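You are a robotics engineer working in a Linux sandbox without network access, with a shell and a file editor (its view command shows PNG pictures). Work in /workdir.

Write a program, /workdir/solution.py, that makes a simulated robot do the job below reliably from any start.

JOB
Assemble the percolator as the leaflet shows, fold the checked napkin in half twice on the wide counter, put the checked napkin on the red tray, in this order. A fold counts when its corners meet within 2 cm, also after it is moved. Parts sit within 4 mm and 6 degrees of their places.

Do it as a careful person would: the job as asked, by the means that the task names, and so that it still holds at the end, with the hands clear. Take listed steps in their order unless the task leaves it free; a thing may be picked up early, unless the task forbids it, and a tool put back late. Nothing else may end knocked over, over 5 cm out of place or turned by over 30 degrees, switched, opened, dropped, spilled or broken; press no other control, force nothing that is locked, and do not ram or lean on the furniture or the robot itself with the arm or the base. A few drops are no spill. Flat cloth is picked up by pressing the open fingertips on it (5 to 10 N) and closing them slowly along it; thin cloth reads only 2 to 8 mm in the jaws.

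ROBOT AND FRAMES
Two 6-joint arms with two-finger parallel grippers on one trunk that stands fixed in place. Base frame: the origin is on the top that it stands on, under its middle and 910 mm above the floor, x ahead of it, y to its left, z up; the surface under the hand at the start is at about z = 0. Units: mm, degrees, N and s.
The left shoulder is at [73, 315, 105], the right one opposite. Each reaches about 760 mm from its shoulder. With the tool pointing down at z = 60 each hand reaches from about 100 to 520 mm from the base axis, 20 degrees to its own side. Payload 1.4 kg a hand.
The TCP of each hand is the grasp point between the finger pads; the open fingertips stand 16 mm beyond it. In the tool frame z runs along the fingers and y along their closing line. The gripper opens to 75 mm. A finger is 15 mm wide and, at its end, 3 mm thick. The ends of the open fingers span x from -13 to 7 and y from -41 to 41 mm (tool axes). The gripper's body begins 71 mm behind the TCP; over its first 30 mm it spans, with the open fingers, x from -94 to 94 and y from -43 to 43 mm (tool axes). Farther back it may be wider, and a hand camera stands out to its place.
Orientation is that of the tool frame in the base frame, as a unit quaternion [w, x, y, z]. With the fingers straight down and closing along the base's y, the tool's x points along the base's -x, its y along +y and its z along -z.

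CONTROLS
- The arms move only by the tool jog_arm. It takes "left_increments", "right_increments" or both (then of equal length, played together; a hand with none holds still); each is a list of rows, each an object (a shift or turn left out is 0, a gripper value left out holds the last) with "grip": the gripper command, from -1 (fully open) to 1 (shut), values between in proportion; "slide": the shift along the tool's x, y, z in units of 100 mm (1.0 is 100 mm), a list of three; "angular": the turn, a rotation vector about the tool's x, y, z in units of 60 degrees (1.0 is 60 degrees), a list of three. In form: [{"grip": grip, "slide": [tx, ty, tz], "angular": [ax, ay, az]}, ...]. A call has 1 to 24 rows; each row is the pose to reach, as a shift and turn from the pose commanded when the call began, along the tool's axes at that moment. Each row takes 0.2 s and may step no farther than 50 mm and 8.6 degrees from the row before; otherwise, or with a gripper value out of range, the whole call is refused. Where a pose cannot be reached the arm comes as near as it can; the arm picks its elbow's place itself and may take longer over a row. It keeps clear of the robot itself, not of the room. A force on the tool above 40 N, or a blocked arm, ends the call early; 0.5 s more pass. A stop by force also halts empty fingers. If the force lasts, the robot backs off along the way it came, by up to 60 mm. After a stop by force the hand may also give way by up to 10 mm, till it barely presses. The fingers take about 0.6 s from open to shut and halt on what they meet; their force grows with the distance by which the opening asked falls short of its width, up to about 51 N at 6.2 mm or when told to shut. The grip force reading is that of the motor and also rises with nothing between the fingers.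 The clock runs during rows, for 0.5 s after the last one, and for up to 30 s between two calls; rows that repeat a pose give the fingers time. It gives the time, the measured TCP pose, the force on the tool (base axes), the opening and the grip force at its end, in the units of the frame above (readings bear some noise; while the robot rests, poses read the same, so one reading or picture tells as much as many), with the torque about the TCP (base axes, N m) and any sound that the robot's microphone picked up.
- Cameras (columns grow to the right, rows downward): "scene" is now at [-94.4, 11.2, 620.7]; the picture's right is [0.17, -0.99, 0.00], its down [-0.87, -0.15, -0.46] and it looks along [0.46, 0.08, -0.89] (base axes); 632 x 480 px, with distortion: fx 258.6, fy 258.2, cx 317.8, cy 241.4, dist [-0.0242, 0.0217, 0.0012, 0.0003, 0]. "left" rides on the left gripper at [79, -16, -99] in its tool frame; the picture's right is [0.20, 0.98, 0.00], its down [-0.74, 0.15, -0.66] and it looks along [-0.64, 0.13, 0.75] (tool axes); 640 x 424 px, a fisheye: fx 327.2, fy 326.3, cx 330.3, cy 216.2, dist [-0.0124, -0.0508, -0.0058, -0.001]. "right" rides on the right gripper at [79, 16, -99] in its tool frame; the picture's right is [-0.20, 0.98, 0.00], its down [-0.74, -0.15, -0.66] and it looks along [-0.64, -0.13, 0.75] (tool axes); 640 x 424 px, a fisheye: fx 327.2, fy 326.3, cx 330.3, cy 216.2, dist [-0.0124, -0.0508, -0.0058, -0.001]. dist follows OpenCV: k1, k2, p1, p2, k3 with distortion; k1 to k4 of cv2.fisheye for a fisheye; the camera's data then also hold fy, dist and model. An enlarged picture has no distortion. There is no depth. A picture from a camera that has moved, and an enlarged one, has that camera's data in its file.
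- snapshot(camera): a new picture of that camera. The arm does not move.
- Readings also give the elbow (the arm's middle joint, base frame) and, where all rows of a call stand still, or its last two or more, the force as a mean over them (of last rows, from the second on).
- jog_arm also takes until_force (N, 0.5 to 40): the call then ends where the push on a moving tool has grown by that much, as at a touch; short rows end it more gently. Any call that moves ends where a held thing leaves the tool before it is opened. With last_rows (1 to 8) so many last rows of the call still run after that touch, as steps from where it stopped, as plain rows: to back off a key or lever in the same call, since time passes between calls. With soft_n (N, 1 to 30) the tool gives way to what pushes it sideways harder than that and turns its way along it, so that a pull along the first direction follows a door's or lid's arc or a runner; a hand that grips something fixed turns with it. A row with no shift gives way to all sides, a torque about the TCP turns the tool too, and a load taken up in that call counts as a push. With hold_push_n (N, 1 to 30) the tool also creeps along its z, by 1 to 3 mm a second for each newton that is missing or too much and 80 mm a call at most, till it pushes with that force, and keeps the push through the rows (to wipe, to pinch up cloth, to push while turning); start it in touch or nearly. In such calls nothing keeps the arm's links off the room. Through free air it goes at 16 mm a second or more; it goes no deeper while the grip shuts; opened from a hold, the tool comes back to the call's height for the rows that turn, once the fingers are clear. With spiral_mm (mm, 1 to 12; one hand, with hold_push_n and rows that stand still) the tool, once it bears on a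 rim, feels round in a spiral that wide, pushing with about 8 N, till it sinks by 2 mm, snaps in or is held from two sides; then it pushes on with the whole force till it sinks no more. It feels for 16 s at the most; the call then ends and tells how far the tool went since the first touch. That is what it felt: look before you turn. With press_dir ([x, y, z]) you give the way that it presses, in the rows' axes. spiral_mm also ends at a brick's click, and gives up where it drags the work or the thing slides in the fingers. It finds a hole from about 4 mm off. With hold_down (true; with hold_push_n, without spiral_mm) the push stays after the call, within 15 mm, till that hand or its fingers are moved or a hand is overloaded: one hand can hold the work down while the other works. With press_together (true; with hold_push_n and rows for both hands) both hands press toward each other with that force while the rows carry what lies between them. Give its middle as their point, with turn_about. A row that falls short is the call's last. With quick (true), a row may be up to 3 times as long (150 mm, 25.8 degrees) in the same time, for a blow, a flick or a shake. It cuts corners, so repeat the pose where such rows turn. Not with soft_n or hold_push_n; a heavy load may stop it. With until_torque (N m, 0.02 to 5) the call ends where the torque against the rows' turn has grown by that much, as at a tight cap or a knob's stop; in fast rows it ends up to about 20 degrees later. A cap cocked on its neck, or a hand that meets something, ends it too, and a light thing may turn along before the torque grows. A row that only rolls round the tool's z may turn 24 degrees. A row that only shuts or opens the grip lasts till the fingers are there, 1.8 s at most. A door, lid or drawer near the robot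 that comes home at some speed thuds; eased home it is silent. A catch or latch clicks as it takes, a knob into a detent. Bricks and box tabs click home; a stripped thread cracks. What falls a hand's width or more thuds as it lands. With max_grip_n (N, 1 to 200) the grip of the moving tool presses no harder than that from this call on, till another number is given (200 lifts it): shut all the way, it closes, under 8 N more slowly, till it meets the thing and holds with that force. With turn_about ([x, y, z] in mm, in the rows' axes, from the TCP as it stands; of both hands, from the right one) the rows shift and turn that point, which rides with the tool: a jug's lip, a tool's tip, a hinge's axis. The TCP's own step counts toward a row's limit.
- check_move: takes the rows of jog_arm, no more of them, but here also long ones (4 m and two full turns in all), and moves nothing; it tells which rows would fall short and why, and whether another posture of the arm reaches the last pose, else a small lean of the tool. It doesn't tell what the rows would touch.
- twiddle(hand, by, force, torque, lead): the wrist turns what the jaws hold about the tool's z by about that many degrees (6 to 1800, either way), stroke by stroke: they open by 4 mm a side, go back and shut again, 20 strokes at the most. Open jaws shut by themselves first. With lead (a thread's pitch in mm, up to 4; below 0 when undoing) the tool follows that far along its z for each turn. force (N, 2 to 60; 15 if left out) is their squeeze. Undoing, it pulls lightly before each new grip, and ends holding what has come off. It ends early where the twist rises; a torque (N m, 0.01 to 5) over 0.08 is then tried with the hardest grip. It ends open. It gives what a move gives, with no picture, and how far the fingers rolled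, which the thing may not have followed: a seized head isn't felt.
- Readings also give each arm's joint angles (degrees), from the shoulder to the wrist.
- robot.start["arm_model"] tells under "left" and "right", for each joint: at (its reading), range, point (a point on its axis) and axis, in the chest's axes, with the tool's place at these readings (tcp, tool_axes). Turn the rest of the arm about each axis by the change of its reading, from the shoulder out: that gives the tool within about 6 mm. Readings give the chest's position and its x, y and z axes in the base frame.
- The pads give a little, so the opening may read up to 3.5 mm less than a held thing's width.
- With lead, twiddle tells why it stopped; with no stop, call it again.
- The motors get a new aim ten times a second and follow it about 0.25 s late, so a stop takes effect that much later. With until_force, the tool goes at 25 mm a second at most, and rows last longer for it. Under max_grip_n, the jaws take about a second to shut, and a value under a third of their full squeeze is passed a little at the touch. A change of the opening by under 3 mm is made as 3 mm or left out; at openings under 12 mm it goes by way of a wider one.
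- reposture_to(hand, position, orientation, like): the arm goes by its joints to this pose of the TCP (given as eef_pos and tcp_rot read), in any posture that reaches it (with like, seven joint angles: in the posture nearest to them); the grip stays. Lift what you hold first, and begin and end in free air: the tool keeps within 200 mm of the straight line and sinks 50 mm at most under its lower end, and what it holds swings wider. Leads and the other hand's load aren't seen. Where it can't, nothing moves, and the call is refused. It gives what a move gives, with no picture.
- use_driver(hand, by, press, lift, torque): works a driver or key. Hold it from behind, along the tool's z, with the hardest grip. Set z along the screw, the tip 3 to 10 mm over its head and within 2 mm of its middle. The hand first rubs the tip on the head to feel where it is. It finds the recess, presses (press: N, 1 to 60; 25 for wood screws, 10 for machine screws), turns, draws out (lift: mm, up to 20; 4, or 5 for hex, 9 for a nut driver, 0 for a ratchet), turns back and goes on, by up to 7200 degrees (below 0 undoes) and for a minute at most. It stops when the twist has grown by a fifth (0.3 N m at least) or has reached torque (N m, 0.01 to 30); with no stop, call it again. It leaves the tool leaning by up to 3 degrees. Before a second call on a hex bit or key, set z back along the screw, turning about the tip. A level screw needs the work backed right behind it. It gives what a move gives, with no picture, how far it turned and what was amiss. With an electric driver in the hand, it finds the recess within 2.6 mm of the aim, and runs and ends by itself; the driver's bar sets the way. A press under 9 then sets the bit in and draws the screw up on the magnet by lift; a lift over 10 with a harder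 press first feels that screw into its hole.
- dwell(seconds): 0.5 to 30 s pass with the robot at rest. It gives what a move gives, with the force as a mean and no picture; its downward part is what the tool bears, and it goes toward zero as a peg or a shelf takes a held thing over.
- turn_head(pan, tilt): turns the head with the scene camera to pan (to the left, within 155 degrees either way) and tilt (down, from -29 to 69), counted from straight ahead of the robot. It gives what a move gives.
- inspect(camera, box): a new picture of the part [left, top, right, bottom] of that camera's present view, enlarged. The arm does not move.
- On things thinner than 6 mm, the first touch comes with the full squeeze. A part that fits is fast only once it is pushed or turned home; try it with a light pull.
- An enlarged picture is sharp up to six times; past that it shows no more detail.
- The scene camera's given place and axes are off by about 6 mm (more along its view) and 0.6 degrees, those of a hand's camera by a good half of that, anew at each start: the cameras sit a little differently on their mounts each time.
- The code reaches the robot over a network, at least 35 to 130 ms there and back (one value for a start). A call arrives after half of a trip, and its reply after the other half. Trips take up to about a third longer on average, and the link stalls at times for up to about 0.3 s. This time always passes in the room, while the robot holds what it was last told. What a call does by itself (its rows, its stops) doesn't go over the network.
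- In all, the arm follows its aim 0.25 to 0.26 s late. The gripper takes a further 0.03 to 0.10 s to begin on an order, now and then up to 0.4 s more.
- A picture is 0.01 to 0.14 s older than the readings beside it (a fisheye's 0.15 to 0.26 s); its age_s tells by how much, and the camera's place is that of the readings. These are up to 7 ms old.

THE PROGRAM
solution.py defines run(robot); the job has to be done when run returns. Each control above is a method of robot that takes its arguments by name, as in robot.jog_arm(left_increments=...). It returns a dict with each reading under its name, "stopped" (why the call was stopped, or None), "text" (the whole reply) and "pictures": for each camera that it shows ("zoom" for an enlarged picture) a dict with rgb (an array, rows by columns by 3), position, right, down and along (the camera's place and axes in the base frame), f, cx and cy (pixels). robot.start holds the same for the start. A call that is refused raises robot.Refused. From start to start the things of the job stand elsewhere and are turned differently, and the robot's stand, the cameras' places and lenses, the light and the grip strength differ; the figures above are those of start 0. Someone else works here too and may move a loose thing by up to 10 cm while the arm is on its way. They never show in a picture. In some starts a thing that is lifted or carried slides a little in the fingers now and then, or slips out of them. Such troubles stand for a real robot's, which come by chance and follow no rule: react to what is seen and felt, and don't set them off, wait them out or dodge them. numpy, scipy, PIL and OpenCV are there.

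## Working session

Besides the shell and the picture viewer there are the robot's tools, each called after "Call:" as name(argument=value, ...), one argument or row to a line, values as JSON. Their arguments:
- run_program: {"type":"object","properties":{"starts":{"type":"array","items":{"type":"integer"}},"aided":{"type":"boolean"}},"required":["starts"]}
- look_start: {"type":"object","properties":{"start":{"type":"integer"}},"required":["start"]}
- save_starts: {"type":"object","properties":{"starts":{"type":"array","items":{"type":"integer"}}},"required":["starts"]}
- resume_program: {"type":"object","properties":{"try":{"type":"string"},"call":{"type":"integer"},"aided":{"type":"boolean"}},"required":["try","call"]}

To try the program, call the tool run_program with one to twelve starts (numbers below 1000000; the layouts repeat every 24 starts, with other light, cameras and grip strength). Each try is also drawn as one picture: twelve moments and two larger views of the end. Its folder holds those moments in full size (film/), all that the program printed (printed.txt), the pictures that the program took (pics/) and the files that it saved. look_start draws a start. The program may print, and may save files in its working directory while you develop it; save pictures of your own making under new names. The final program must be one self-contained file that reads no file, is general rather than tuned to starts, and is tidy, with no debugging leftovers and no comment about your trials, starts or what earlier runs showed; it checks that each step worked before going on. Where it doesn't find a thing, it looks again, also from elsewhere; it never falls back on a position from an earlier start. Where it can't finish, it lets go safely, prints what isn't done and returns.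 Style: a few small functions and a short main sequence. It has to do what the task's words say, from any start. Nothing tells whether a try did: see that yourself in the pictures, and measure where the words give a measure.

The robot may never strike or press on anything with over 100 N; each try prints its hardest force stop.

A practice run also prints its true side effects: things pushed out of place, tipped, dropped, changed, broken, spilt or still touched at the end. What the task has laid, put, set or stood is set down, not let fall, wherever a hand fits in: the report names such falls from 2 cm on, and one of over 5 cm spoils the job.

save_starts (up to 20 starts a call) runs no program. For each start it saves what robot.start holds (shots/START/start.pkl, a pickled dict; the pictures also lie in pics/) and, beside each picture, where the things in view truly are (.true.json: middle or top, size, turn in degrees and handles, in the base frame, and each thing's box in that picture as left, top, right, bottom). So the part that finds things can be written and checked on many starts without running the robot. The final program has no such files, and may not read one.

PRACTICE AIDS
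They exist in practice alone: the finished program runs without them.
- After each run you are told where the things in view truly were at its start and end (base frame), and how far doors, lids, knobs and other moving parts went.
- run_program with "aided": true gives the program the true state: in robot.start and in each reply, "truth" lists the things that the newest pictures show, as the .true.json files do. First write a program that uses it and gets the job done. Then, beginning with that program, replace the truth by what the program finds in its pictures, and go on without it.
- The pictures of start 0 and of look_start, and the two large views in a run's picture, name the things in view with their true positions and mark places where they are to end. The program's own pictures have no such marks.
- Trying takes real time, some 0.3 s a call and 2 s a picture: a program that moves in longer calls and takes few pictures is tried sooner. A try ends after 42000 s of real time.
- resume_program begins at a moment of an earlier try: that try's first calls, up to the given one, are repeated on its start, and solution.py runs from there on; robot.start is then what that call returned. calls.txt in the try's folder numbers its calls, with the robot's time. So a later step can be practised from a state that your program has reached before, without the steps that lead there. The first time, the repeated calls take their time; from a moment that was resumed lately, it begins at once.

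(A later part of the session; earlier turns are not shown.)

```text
truly, at the start (base frame, mm): percolator middle [397.0, 113.0, 58.0], turned 34.0 degrees; pump stem middle [276.0, 459.0, 56.0], turned 101.0 degrees; coil spring middle [344.0, 405.0, 12.0], turned 101.0 degrees; coffee strainer middle [295.0, 333.0, 22.0], turned 101.0 degrees; spreader disc middle [425.0, 357.0, 10.0], turned 101.0 degrees; percolator lid middle [393.0, 478.0, 24.0], turned 101.0 degrees; checked napkin middle [400.0, -146.0, 0.0], its own corners [[220.0, 28.0, 1.0], [229.0, -316.0, 1.0], [571.0, -312.0, 1.0], [562.0, 31.0, 1.0]], 100% lying open; wide counter top [400.0, 70.0, 0.0], turned -90.0 degrees; red tray top [347.0, 410.0, 4.0], turned 101.0 degrees; red tray middle [347.0, 410.0, 6.0], turned 101.0 degrees; microwave door middle [481.0, -493.0, 144.0], turned to 0.0 degrees (shut 0.0, open 100.0); microwave time dial middle [236.0, -468.0, 149.0], turned to 0.0 degrees (shut 0.0, open 330.0); microwave stop button middle [258.0, -477.0, 47.0], slid to -0.0 (shut 0.0, open 2.0); microwave start button middle [214.0, -477.0, 47.0], slid to -0.0 (shut 0.0, open 2.0); orange t-shirt middle [195.0, 794.0, 2.0], its own corners (two of the hem, then the upper outer ends) [[362.0, 1025.0, 2.0], [29.0, 1025.0, 2.0], [-57.0, 679.0, 3.0], [447.0, 679.0, 3.0]], the middle of its top edge [195.0, 591.0, 2.0], 100% lying open; microwave turntable middle [472.0, -663.0, 49.0], turned to 0.0 degrees (shut 0.0, open 90.0)
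truly, at the end (base frame, mm): percolator middle [397.0, 113.0, 58.0], turned 34.0 degrees; pump stem middle [276.0, 459.0, 56.0], turned 101.0 degrees; coil spring middle [344.0, 405.0, 12.0], turned 101.0 degrees; coffee strainer middle [295.0, 333.0, 22.0], turned 101.0 degrees; spreader disc middle [425.0, 357.0, 10.0], turned 101.0 degrees; percolator lid middle [393.0, 478.0, 24.0], turned 101.0 degrees; checked napkin middle [343.0, -202.0, 5.0], its own corners [[276.0, -286.0, 5.0], [280.0, -288.0, 1.0], [274.0, -285.0, 2.0], [275.0, -285.0, 11.0]], 27% lying open; wide counter top [400.0, 70.0, 0.0], turned -90.0 degrees; red tray top [347.0, 410.0, 4.0], turned 101.0 degrees; microwave time dial middle [236.0, -468.0, 149.0], turned to 0.0 degrees (shut 0.0, open 330.0); microwave door middle [481.0, -493.0, 144.0], turned to 0.0 degrees (shut 0.0, open 100.0); microwave stop button middle [258.0, -477.0, 47.0], slid to -0.0 (shut 0.0, open 2.0); glass dish middle [425.0, -678.0, 296.0], turned 180.0 degrees; microwave start button middle [214.0, -477.0, 47.0], slid to -0.0 (shut 0.0, open 2.0); red tray middle [347.0, 410.0, 6.0], turned 101.0 degrees; percolator leaflet middle [627.0, 272.0, 133.0], turned -90.0 degrees
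truly, parts that move: microwave door turns from 0 (shut) to 100 (open) degrees: 0 at the start, 0 to 0 on the way, 0 at the end; microwave time dial turns from 0 (shut) to 330 (open) degrees: 0 at the start, 0 to 0 on the way, 0 at the end; microwave stop button slides from 0 (shut) to 2 (open) mm: -0 at the start, -0 to -0 on the way, -0 at the end; microwave start button slides from 0 (shut) to 2 (open) mm: -0 at the start, -0 to -0 on the way, -0 at the end; microwave turntable turns from 0 (shut) to 90 (open) degrees: 0 at the start, 0 to 0 on the way, 0 at the end; toaster cancel button slides from 0 (shut) to 2 (open) mm: -0 at the start, -0 to -0 on the way, -0 at the end; toaster browning dial turns from 0 (shut) to 250 (open) degrees: 100 at the start, 100 to 100 on the way, 100 at the end; toaster lever slides from 0 (shut) to 76 (open) mm: -0 at the start, -0 to -0 on the way, -0 at the end

start 151: the program ran to its end; ended at 335 s after 273 calls; force stops 0; side effects: none; picture: runs/175_start151/film.png
truly, at the start (base frame, mm): percolator middle [326.0, 106.0, 58.0], turned -173.0 degrees; pump stem middle [414.0, 278.0, 56.0], turned -81.0 degrees; coil spring middle [348.0, 333.0, 12.0], turned -81.0 degrees; coffee strainer middle [400.0, 404.0, 22.0], turned -81.0 degrees; spreader disc middle [270.0, 384.0, 10.0], turned -81.0 degrees; percolator lid middle [297.0, 262.0, 24.0], turned -81.0 degrees; checked napkin middle [375.0, -177.0, 0.0], its own corners [[173.0, -30.0, 1.0], [229.0, -368.0, 1.0], [568.0, -318.0, 1.0], [511.0, 20.0, 1.0]], 100% lying open; wide counter top [400.0, 70.0, 0.0], turned -90.0 degrees; red tray top [345.0, 328.0, 4.0], turned -81.0 degrees; red tray middle [345.0, 328.0, 6.0], turned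 -81.0 degrees; microwave door middle [481.0, -493.0, 144.0], turned to 0.0 degrees (shut 0.0, open 100.0); microwave time dial middle [236.0, -468.0, 149.0], turned to 0.0 degrees (shut 0.0, open 330.0); microwave stop button middle [258.0, -477.0, 47.0], slid to -0.0 (shut 0.0, open 2.0); percolator leaflet middle [659.0, 262.0, 133.0], turned -88.0 degrees; microwave start button middle [214.0, -477.0, 47.0], slid to -0.0 (shut 0.0, open 2.0); microwave turntable middle [472.0, -663.0, 49.0], turned to 0.0 degrees (shut 0.0, open 90.0)
truly, at the end (base frame, mm): percolator middle [326.0, 106.0, 58.0], turned -173.0 degrees; pump stem middle [414.0, 278.0, 56.0], turned -81.0 degrees; coil spring middle [348.0, 333.0, 12.0], turned -81.0 degrees; coffee strainer middle [400.0, 404.0, 22.0], turned -81.0 degrees; spreader disc middle [270.0, 384.0, 10.0], turned -81.0 degrees; percolator lid middle [297.0, 262.0, 24.0], turned -81.0 degrees; checked napkin middle [344.0, -162.0, 4.0], its own corners [[272.0, -246.0, 4.0], [278.0, -250.0, 1.0], [272.0, -244.0, 1.0], [263.0, -250.0, 4.0]], 27% lying open; wide counter top [400.0, 70.0, 0.0], turned -90.0 degrees; red tray top [345.0, 328.0, 4.0], turned -81.0 degrees; microwave time dial middle [236.0, -468.0, 149.0], turned to 0.0 degrees (shut 0.0, open 330.0); microwave door middle [481.0, -493.0, 144.0], turned to -0.0 degrees (shut 0.0, open 100.0); microwave stop button middle [258.0, -477.0, 47.0], slid to -0.0 (shut 0.0, open 2.0); red tray middle [345.0, 328.0, 6.0], turned -81.0 degrees; microwave start button middle [214.0, -477.0, 47.0], slid to -0.0 (shut 0.0, open 2.0); glass dish middle [425.0, -678.0, 296.0], turned 180.0 degrees; percolator leaflet middle [659.0, 262.0, 133.0], turned -88.0 degrees
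truly, parts that move: microwave door turns from 0 (shut) to 100 (open) degrees: 0 at the start, 0 to 0 on the way, -0 at the end; microwave time dial turns from 0 (shut) to 330 (open) degrees: 0 at the start, 0 to 0 on the way, 0 at the end; microwave stop button slides from 0 (shut) to 2 (open) mm: -0 at the start, -0 to -0 on the way, -0 at the end; microwave start button slides from 0 (shut) to 2 (open) mm: -0 at the start, -0 to -0 on the way, -0 at the end; microwave turntable turns from 0 (shut) to 90 (open) degrees: 0 at the start, 0 to 0 on the way, 0 at the end; toaster cancel button slides from 0 (shut) to 2 (open) mm: -0 at the start, -0 to -0 on the way, -0 at the end; toaster browning dial turns from 0 (shut) to 250 (open) degrees: 100 at the start, 100 to 100 on the way, 100 at the end

start 152: the program ran to its end; ended at 362 s after 271 calls; force stops 0; side effects: none; picture: runs/175_start152/film.png
truly, at the start (base frame, mm): percolator middle [333.0, 38.0, 58.0], turned 175.0 degrees; pump stem middle [242.0, 242.0, 56.0], turned 173.0 degrees; coil spring middle [312.0, 290.0, 12.0], turned 173.0 degrees; coffee strainer middle [366.0, 221.0, 22.0], turned 173.0 degrees; spreader disc middle [382.0, 352.0, 10.0], turned 173.0 degrees; percolator lid middle [258.0, 359.0, 24.0], turned 173.0 degrees; checked napkin middle [330.0, -194.0, 0.0], its own corners [[121.0, -56.0, 1.0], [193.0, -391.0, 1.0], [529.0, -326.0, 1.0], [457.0, 9.0, 1.0]], 100% lying open; wide counter top [350.0, 20.0, 0.0], turned -90.0 degrees; red tray top [309.0, 294.0, 4.0], turned 173.0 degrees; red tray middle [309.0, 294.0, 6.0], turned 173.0 degrees; microwave door middle [431.0, -543.0, 144.0], turned to 0.0 degrees (shut 0.0, open 100.0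); microwave stop button middle [208.0, -527.0, 47.0], slid to -0.0 (shut 0.0, open 2.0); microwave time dial middle [186.0, -518.0, 149.0], turned to 0.0 degrees (shut 0.0, open 330.0); percolator leaflet middle [671.0, 124.0, 133.0], turned -88.0 degrees; microwave start button middle [164.0, -527.0, 47.0], slid to -0.0 (shut 0.0, open 2.0); splint basket middle [580.0, 630.0, 43.0], turned -180.0 degrees
truly, at the end (base frame, mm): percolator middle [333.0, 38.0, 58.0], turned 175.0 degrees; pump stem middle [242.0, 242.0, 56.0], turned 173.0 degrees; coil spring middle [312.0, 290.0, 12.0], turned 173.0 degrees; coffee strainer middle [366.0, 221.0, 22.0], turned 173.0 degrees; spreader disc middle [382.0, 352.0, 10.0], turned 173.0 degrees; percolator lid middle [258.0, 359.0, 24.0], turned 173.0 degrees; checked napkin middle [329.0, -271.0, 5.0], its own corners [[248.0, -339.0, 4.0], [251.0, -346.0, 1.0], [246.0, -344.0, 1.0], [238.0, -346.0, 2.0]], 26% lying open; red tray top [309.0, 294.0, 4.0], turned 173.0 degrees; microwave time dial middle [186.0, -518.0, 149.0], turned to 0.0 degrees (shut 0.0, open 330.0); microwave door middle [431.0, -543.0, 144.0], turned to 0.0 degrees (shut 0.0, open 100.0); red tray middle [309.0, 294.0, 6.0], turned 173.0 degrees; microwave stop button middle [208.0, -527.0, 47.0], slid to -0.0 (shut 0.0, open 2.0); microwave start button middle [164.0, -527.0, 47.0], slid to -0.0 (shut 0.0, open 2.0); glass dish middle [375.0, -728.0, 296.0], turned 180.0 degrees
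truly, parts that move: microwave door turns from 0 (shut) to 100 (open) degrees: 0 at the start, 0 to 0 on the way, 0 at the end; microwave stop button slides from 0 (shut) to 2 (open) mm: -0 at the start, -0 to -0 on the way, -0 at the end; microwave time dial turns from 0 (shut) to 330 (open) degrees: 0 at the start, 0 to 0 on the way, 0 at the end; microwave start button slides from 0 (shut) to 2 (open) mm: -0 at the start, -0 to -0 on the way, -0 at the end; toaster cancel button slides from 0 (shut) to 2 (open) mm: -0 at the start, -0 to -0 on the way, -0 at the end; microwave turntable turns from 0 (shut) to 90 (open) degrees: 0 at the start, 0 to 0 on the way, 0 at the end; toaster browning dial turns from 0 (shut) to 250 (open) degrees: 100 at the start, 100 to 100 on the way, 100 at the end; back bar stool seat turns from -90 (shut) to 90 (open) degrees: 0 at the start, 0 to 0 on the way, 0 at the end

start 153: the program ran to its end; ended at 341 s after 269 calls; force stops 0; side effects: none; picture: runs/175_start153/film.png
truly, at the start (base frame, mm): percolator middle [412.0, 113.0, 58.0], turned 174.0 degrees; pump stem middle [229.0, 399.0, 56.0], turned 104.0 degrees; coil spring middle [299.0, 351.0, 12.0], turned 104.0 degrees; coffee strainer middle [253.0, 276.0, 22.0], turned 104.0 degrees; spreader disc middle [381.0, 307.0, 10.0], turned 104.0 degrees; percolator lid middle [344.0, 426.0, 24.0], turned 104.0 degrees; checked napkin middle [390.0, -178.0, 0.0], its own corners [[193.0, -23.0, 1.0], [237.0, -364.0, 1.0], [577.0, -326.0, 1.0], [533.0, 14.0, 1.0]], 100% lying open; wide counter top [400.0, 70.0, 0.0], turned -90.0 degrees; red tray top [301.0, 355.0, 4.0], turned 104.0 degrees; microwave door middle [481.0, -493.0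, 144.0], turned to 0.0 degrees (shut 0.0, open 100.0); red tray middle [301.0, 355.0, 6.0], turned 104.0 degrees; microwave time dial middle [236.0, -468.0, 149.0], turned to 0.0 degrees (shut 0.0, open 330.0); microwave stop button middle [258.0, -477.0, 47.0], slid to -0.0 (shut 0.0, open 2.0); microwave start button middle [214.0, -477.0, 47.0], slid to -0.0 (shut 0.0, open 2.0); orange t-shirt middle [195.0, 794.0, 2.0], its own corners (two of the hem, then the upper outer ends) [[362.0, 1025.0, 2.0], [29.0, 1025.0, 2.0], [-57.0, 679.0, 3.0], [447.0, 679.0, 3.0]], the middle of its top edge [195.0, 591.0, 2.0], 100% lying open; microwave turntable middle [472.0, -663.0, 49.0], turned to 0.0 degrees (shut 0.0, open 90.0)
truly, at the end (base frame, mm): percolator middle [412.0, 113.0, 58.0], turned 174.0 degrees; pump stem middle [229.0, 399.0, 56.0], turned 104.0 degrees; coil spring middle [299.0, 351.0, 12.0], turned 104.0 degrees; coffee strainer middle [253.0, 276.0, 22.0], turned 104.0 degrees; spreader disc middle [381.0, 307.0, 10.0], turned 104.0 degrees; percolator lid middle [344.0, 426.0, 24.0], turned 104.0 degrees; checked napkin middle [350.0, -202.0, 5.0], its own corners [[271.0, -275.0, 11.0], [265.0, -266.0, 1.0], [261.0, -260.0, 1.0], [269.0, -272.0, 13.0]], 28% lying open; wide counter top [400.0, 70.0, 0.0], turned -90.0 degrees; red tray top [301.0, 355.0, 4.0], turned 104.0 degrees; microwave time dial middle [236.0, -468.0, 149.0], turned to 0.0 degrees (shut 0.0, open 330.0); microwave door middle [481.0, -493.0, 144.0], turned to 0.0 degrees (shut 0.0, open 100.0); red tray middle [301.0, 355.0, 6.0], turned 104.0 degrees; microwave stop button middle [258.0, -477.0, 47.0], slid to -0.0 (shut 0.0, open 2.0); microwave start button middle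 [214.0, -477.0, 47.0], slid to -0.0 (shut 0.0, open 2.0); glass dish middle [425.0, -678.0, 296.0], turned 180.0 degrees
truly, parts that move: microwave door turns from 0 (shut) to 100 (open) degrees: 0 at the start, 0 to 0 on the way, 0 at the end; microwave time dial turns from 0 (shut) to 330 (open) degrees: 0 at the start, 0 to 0 on the way, 0 at the end; microwave stop button slides from 0 (shut) to 2 (open) mm: -0 at the start, -0 to -0 on the way, -0 at the end; microwave start button slides from 0 (shut) to 2 (open) mm: -0 at the start, -0 to -0 on the way, -0 at the end; microwave turntable turns from 0 (shut) to 90 (open) degrees: 0 at the start, 0 to 0 on the way, 0 at the end; toaster cancel button slides from 0 (shut) to 2 (open) mm: -0 at the start, -0 to -0 on the way, -0 at the end; toaster browning dial turns from 0 (shut) to 250 (open) degrees: 100 at the start, 100 to 100 on the way, 100 at the end; back bar stool seat turns from -90 (shut) to 90 (open) degrees: 0 at the start, 0 to 0 on the way, 0 at the end

start 154: the program ran to its end; ended at 252 s after 201 calls; force stops 0; side effects: none; picture: runs/175_start154/film.png
truly, at the start (base frame, mm): percolator middle [355.0, 202.0, 58.0], turned 6.0 degrees; pump stem middle [195.0, 376.0, 56.0], turned 176.0 degrees; coil spring middle [263.0, 428.0, 12.0], turned 176.0 degrees; coffee strainer middle [320.0, 362.0, 22.0], turned 176.0 degrees; spreader disc middle [329.0, 494.0, 10.0], turned 176.0 degrees; percolator lid middle [205.0, 494.0, 24.0], turned 176.0 degrees; checked napkin middle [373.0, -142.0, 0.0], its own corners [[209.0, 47.0, 1.0], [188.0, -295.0, 1.0], [529.0, -323.0, 1.0], [550.0, 19.0, 1.0]], 100% lying open; wide counter top [400.0, 120.0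, 0.0], turned -90.0 degrees; red tray top [259.0, 432.0, 4.0], turned 176.0 degrees; microwave door middle [481.0, -443.0, 144.0], turned to 0.0 degrees (shut 0.0, open 100.0); microwave stop button middle [258.0, -427.0, 47.0], slid to -0.0 (shut 0.0, open 2.0); red tray middle [259.0, 432.0, 6.0], turned 176.0 degrees; microwave start button middle [214.0, -427.0, 47.0], slid to -0.0 (shut 0.0, open 2.0); orange t-shirt middle [195.0, 844.0, 2.0], its own corners (two of the hem, then the upper outer ends) [[362.0, 1075.0, 2.0], [29.0, 1075.0, 2.0], [-57.0, 729.0, 3.0], [447.0, 729.0, 3.0]], the middle of its top edge [195.0, 641.0, 2.0], 100% lying open; microwave turntable middle [472.0, -614.0, 49.0], turned to 0.0 degrees (shut 0.0, open 90.0); toaster cancel button middle [-10.0, -445.0, 38.0], slid to -0.0 (shut 0.0, open 2.0)
truly, at the end (base frame, mm): percolator middle [355.0, 202.0, 58.0], turned 6.0 degrees; pump stem middle [195.0, 376.0, 56.0], turned 176.0 degrees; coil spring middle [263.0, 428.0, 12.0], turned 176.0 degrees; coffee strainer middle [320.0, 362.0, 22.0], turned 176.0 degrees; spreader disc middle [329.0, 494.0, 10.0], turned 176.0 degrees; percolator lid middle [205.0, 494.0, 24.0], turned 176.0 degrees; checked napkin middle [346.0, -154.0, 4.0], its own corners [[262.0, -215.0, 13.0], [260.0, -226.0, 1.0], [251.0, -218.0, 2.0], [266.0, -210.0, 9.0]], 27% lying open; wide counter top [400.0, 120.0, 0.0], turned -90.0 degrees; red tray top [259.0, 432.0, 4.0], turned 176.0 degrees; microwave time dial middle [236.0, -418.0, 149.0], turned to 0.0 degrees (shut 0.0, open 330.0); microwave door middle [481.0, -443.0, 144.0], turned to 0.0 degrees (shut 0.0, open 100.0); glass dish middle [425.0, -628.0, 296.0], turned 180.0 degrees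; microwave stop button middle [258.0, -427.0, 47.0], slid to -0.0 (shut 0.0, open 2.0); microwave start button middle [214.0, -427.0, 47.0], slid to -0.0 (shut 0.0, open 2.0); percolator leaflet middle [606.0, 335.0, 133.0], turned -104.0 degrees; red tray middle [259.0, 432.0, 6.0], turned 176.0 degrees
truly, parts that move: microwave door turns from 0 (shut) to 100 (open) degrees: 0 at the start, 0 to 0 on the way, 0 at the end; microwave stop button slides from 0 (shut) to 2 (open) mm: -0 at the start, -0 to -0 on the way, -0 at the end; microwave start button slides from 0 (shut) to 2 (open) mm: -0 at the start, -0 to -0 on the way, -0 at the end; microwave turntable turns from 0 (shut) to 90 (open) degrees: 0 at the start, 0 to 0 on the way, 0 at the end; toaster cancel button slides from 0 (shut) to 2 (open) mm: -0 at the start, -0 to -0 on the way, -0 at the end; microwave time dial turns from 0 (shut) to 330 (open) degrees: 0 at the start, 0 to 0 on the way, 0 at the end; toaster browning dial turns from 0 (shut) to 250 (open) degrees: 100 at the start, 100 to 100 on the way, 100 at the end; toaster lever slides from 0 (shut) to 76 (open) mm: -0 at the start, -0 to -0 on the way, -0 at the end

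start 155: the program ran to its end; ended at 322 s after 246 calls; force stops 0; side effects: none; picture: runs/175_start155/film.png
truly, at the start (base frame, mm): percolator middle [404.0, 77.0, 58.0], turned 5.0 degrees; pump stem middle [363.0, 315.0, 56.0], turned -113.0 degrees; coil spring middle [336.0, 396.0, 12.0], turned -113.0 degrees; coffee strainer middle [417.0, 429.0, 22.0], turned -113.0 degrees; spreader disc middle [295.0, 480.0, 10.0], turned -113.0 degrees; percolator lid middle [254.0, 362.0, 24.0], turned -113.0 degrees; checked napkin middle [370.0, -179.0, 0.0], its own corners [[169.0, -30.0, 1.0], [223.0, -369.0, 1.0], [562.0, -322.0, 1.0], [508.0, 17.0, 1.0]], 100% lying open; wide counter top [400.0, 70.0, 0.0], turned -90.0 degrees; red tray top [330.0, 393.0, 4.0], turned -113.0 degrees; red tray middle [330.0, 393.0, 6.0], turned -113.0 degrees; microwave door middle [481.0, -493.0, 144.0], turned to 0.0 degrees (shut 0.0, open 100.0); microwave time dial middle [236.0, -468.0, 149.0], turned to 0.0 degrees (shut 0.0, open 330.0); microwave stop button middle [258.0, -477.0, 47.0], slid to -0.0 (shut 0.0, open 2.0); percolator leaflet middle [710.0, 234.0, 133.0], turned -89.0 degrees; microwave turntable middle [472.0, -663.0, 49.0], turned to 0.0 degrees (shut 0.0, open 90.0)
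truly, at the end (base frame, mm): percolator middle [404.0, 77.0, 58.0], turned 5.0 degrees; pump stem middle [363.0, 315.0, 56.0], turned -113.0 degrees; coil spring middle [336.0, 396.0, 12.0], turned -113.0 degrees; coffee strainer middle [417.0, 429.0, 22.0], turned -113.0 degrees; spreader disc middle [295.0, 480.0, 10.0], turned -113.0 degrees; percolator lid middle [254.0, 362.0, 24.0], turned -113.0 degrees; checked napkin middle [326.0, -207.0, 4.0], its own corners [[248.0, -276.0, 5.0], [252.0, -289.0, 1.0], [245.0, -282.0, 2.0], [248.0, -276.0, 14.0]], 25% lying open; wide counter top [400.0, 70.0, 0.0], turned -90.0 degrees; red tray top [330.0, 393.0, 4.0], turned -113.0 degrees; microwave time dial middle [236.0, -468.0, 149.0], turned to 0.0 degrees (shut 0.0, open 330.0); microwave door middle [481.0, -493.0, 144.0], turned to 0.0 degrees (shut 0.0, open 100.0); microwave stop button middle [258.0, -477.0, 47.0], slid to -0.0 (shut 0.0, open 2.0); red tray middle [330.0, 393.0, 6.0], turned -113.0 degrees; microwave start button middle [214.0, -477.0, 47.0], slid to -0.0 (shut 0.0, open 2.0); glass dish middle [425.0, -678.0, 296.0], turned 180.0 degrees
truly, parts that move: microwave door turns from 0 (shut) to 100 (open) degrees: 0 at the start, 0 to 0 on the way, 0 at the end; microwave time dial turns from 0 (shut) to 330 (open) degrees: 0 at the start, 0 to 0 on the way, 0 at the end; microwave stop button slides from 0 (shut) to 2 (open) mm: -0 at the start, -0 to -0 on the way, -0 at the end; microwave turntable turns from 0 (shut) to 90 (open) degrees: 0 at the start, 0 to 0 on the way, 0 at the end; microwave start button slides from 0 (shut) to 2 (open) mm: -0 at the start, -0 to -0 on the way, -0 at the end; toaster cancel button slides from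 0 (shut) to 2 (open) mm: -0 at the start, -0 to -0 on the way, -0 at the end; toaster browning dial turns from 0 (shut) to 250 (open) degrees: 100 at the start, 100 to 100 on the way, 100 at the end; toaster lever slides from 0 (shut) to 76 (open) mm: -0 at the start, -0 to -0 on the way, -0 at the end
```

```bash
cd /workdir && ls dev/ dev/src && wc -l dev/src/* && ls runs | grep ^175 | tr '\n' ' '
```

```text
dev/:
__pycache__
asm.py
base.py
build.py
cal.pkl
cal0.pkl
cal1.pkl
cal2.pkl
cal4.pkl
cal_0.pkl
cal_1.pkl
cal_101.pkl
cal_113.pkl
cal_113_down.pkl
cal_12.pkl
cal_125.pkl
cal_14.pkl
cal_144.pkl
cal_145.pkl
cal_146.pkl
cal_147.pkl
cal_148.pkl
cal_149.pkl
cal_150.pkl
cal_151.pkl
cal_152.pkl
cal_153.pkl
cal_154.pkl
cal_155.pkl
cal_156.pkl
cal_157.pkl
cal_158.pkl
cal_159.pkl
cal_16.pkl
cal_160.pkl
cal_161.pkl
cal_162.pkl
cal_163.pkl
cal_164.pkl
cal_165.pkl
cal_166.pkl
cal_167.pkl
cal_168.pkl
cal_169.pkl
cal_16_pre2.pkl
cal_17.pkl
cal_170.pkl
cal_171.pkl
cal_172.pkl
cal_173.pkl
cal_174.pkl
cal_175.pkl
cal_176.pkl
cal_177.pkl
cal_183.pkl
cal_19.pkl
cal_191.pkl
cal_192.pkl
cal_193.pkl
cal_194.pkl
cal_195.pkl
cal_196.pkl
cal_197.pkl
cal_198.pkl
cal_199.pkl
cal_2.pkl
cal_20.pkl
cal_200.pkl
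cal_201.pkl
cal_202.pkl
cal_203.pkl
cal_204.pkl
cal_205.pkl
cal_206.pkl
cal_207.pkl
cal_208.pkl
cal_209.pkl
cal_210.pkl
cal_211.pkl
cal_212.pkl
cal_213.pkl
cal_214.pkl
cal_215.pkl
cal_216.pkl
cal_217.pkl
cal_218.pkl
cal_219.pkl
cal_220.pkl
cal_221.pkl
cal_222.pkl
cal_223.pkl
cal_224.pkl
cal_225.pkl
cal_226.pkl
cal_227.pkl
cal_228.pkl
cal_229.pkl
cal_23.pkl
cal_230.pkl
cal_231.pkl
cal_232.pkl
cal_233.pkl
cal_234.pkl
cal_235.pkl
cal_236.pkl
cal_237.pkl
cal_238.pkl
cal_239.pkl
cal_240.pkl
cal_241.pkl
cal_242.pkl
cal_244.pkl
cal_246.pkl
cal_249.pkl
cal_250.pkl
cal_28.pkl
cal_29.pkl
cal_3.pkl
cal_4.pkl
cal_41.pkl
cal_42.pkl
cal_51.pkl
cal_53.pkl
cal_7.pkl
cal_75.pkl
cal_77.pkl
cal_7_pre2.pkl
cal_8.pkl
cal_89.pkl
cal_9.pkl
cal_90.pkl
cal_99.pkl
calls.py
cam.py
dims.py
down_1.pkl
down_113.pkl
down_14.pkl
down_144.pkl
down_145.pkl
down_146.pkl
down_147.pkl
down_148.pkl
down_149.pkl
down_150.pkl
down_151.pkl
down_152.pkl
down_153.pkl
down_154.pkl
down_155.pkl
down_156.pkl
down_157.pkl
down_158.pkl
down_159.pkl
down_160.pkl
down_161.pkl
down_162.pkl
down_163.pkl
down_164.pkl
down_165.pkl
down_166.pkl
down_167.pkl
down_168.pkl
down_169.pkl
down_170.pkl
down_171.pkl
down_173.pkl
down_174.pkl
down_175.pkl
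down_176.pkl
down_177.pkl
down_183.pkl
down_191.pkl
down_193.pkl
down_194.pkl
down_196.pkl
down_197.pkl
down_20.pkl
down_200.pkl
down_203.pkl
down_204.pkl
down_205.pkl
down_206.pkl
down_207.pkl
down_208.pkl
down_209.pkl
down_210.pkl
down_211.pkl
down_212.pkl
down_213.pkl
down_214.pkl
down_215.pkl
down_216.pkl
down_217.pkl
down_218.pkl
down_219.pkl
down_220.pkl
down_221.pkl
down_222.pkl
down_223.pkl
down_224.pkl
down_225.pkl
down_226.pkl
down_227.pkl
down_228.pkl
down_229.pkl
down_230.pkl
down_231.pkl
down_232.pkl
down_233.pkl
down_234.pkl
down_235.pkl
down_236.pkl
down_237.pkl
down_238.pkl
down_239.pkl
down_240.pkl
down_241.pkl
down_242.pkl
down_244.pkl
down_246.pkl
down_249.pkl
down_250.pkl
down_7.pkl
ed.py
errs.py
f_hem.py
final_172.py
fing.py
handview.py
held_1.pkl
held_113.pkl
held_14.pkl
held_144.pkl
held_145.pkl
held_146.pkl
held_147.pkl
held_148.pkl
held_149.pkl
held_150.pkl
held_151.pkl
held_152.pkl
held_153.pkl
held_154.pkl
held_155.pkl
held_156.pkl
held_157.pkl
held_158.pkl
held_159.pkl
held_160.pkl
held_161.pkl
held_162.pkl
held_163.pkl
held_164.pkl
held_165.pkl
held_166.pkl
held_167.pkl
held_168.pkl
held_169.pkl
held_170.pkl
held_171.pkl
held_173.pkl
held_174.pkl
held_175.pkl
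held_176.pkl
held_177.pkl
held_183.pkl
held_191.pkl
held_193.pkl
held_194.pkl
held_196.pkl
held_197.pkl
held_2.pkl
held_20.pkl
held_200.pkl
held_203.pkl
held_204.pkl
held_205.pkl
held_206.pkl
held_207.pkl
held_208.pkl
held_209.pkl
held_210.pkl
held_211.pkl
held_212.pkl
held_213.pkl
held_214.pkl
held_215.pkl
held_216.pkl
held_217.pkl
held_218.pkl
held_219.pkl
held_220.pkl
held_221.pkl
held_222.pkl
held_223.pkl
held_224.pkl
held_225.pkl
held_226.pkl
held_227.pkl
held_228.pkl
held_229.pkl
held_23.pkl
held_230.pkl
held_231.pkl
held_232.pkl
held_233.pkl
held_234.pkl
held_235.pkl
held_236.pkl
held_237.pkl
held_238.pkl
held_239.pkl
held_240.pkl
held_241.pkl
held_242.pkl
held_244.pkl
held_246.pkl
held_249.pkl
held_250.pkl
held_7.pkl
held_8.pkl
kin.py
lanes.py
layouts.py
lib.py
m_asm.py
m_c1.py
m_c2.py
m_f1.py
m_f2.py
m_k1.py
m_k10.py
m_k11.py
m_k12.py
m_k13.py
m_k14.py
m_k15.py
m_k16.py
m_k17.py
m_k18.py
m_k19.py
m_k2.py
m_k20.py
m_k21.py
m_k22.py
m_k23.py
m_k24.py
m_k25.py
m_k26.py
m_k28.py
m_k29.py
m_k3.py
m_k30.py
m_k31.py
m_k32.py
m_k33.py
m_k34.py
m_k35.py
m_k36.py
m_k37.py
m_k38.py
m_k39.py
m_k4.py
m_k40.py
m_k41.py
m_k5.py
m_k6.py
m_k7.py
m_k8.py
m_k9.py
m_lib.py
m_p1.py
m_t.py
off.py
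ov.py
par.txt
parts.py
play.py
pnp.pkl
pnp.py
pnp2.pkl
pnp2.py
reg.pkl
reg.py
rig.py
rings.py
rooms.py
sim
src
src_ctx12a
src_ctx13a
src_ctx14a
src_ctx15a
src_ctx16a
src_ctx17a
src_ctx18a
src_ctx18b
src_ctx19a
src_ctx20a
src_ctx20b
src_ctx21a
src_ctx22a
src_ctx23a
src_ctx24a
src_ctx25a
src_ctx26a
src_ctx27a
src_ctx28a
src_ctx5
src_ctx7a
src_ctx8a
src_ctx8b
src_ctx9a
st
t1.py
t10.py
t11.py
t12.py
t2.py
t3.py
t4.py
t5.py
t6.py
t7.py
t8.py
t9.py
tune.py
tune2.py
up_113.pkl
variant.py

dev/src:
a_geometry.py
b_robot.py
c_parts.py
d_assembly.py
e_cloth_vision.py
f_folding.py
g_delivery.py
z_main.py
  198 dev/src/a_geometry.py
  286 dev/src/b_robot.py
  168 dev/src/c_parts.py
  259 dev/src/d_assembly.py
  141 dev/src/e_cloth_vision.py
  515 dev/src/f_folding.py
  150 dev/src/g_delivery.py
   22 dev/src/z_main.py
 1739 total
175_start144 175_start145 175_start146 175_start147 175_start148 175_start149 175_start150 175_start151 175_start152 175_start153 175_start154 175_start155 
```

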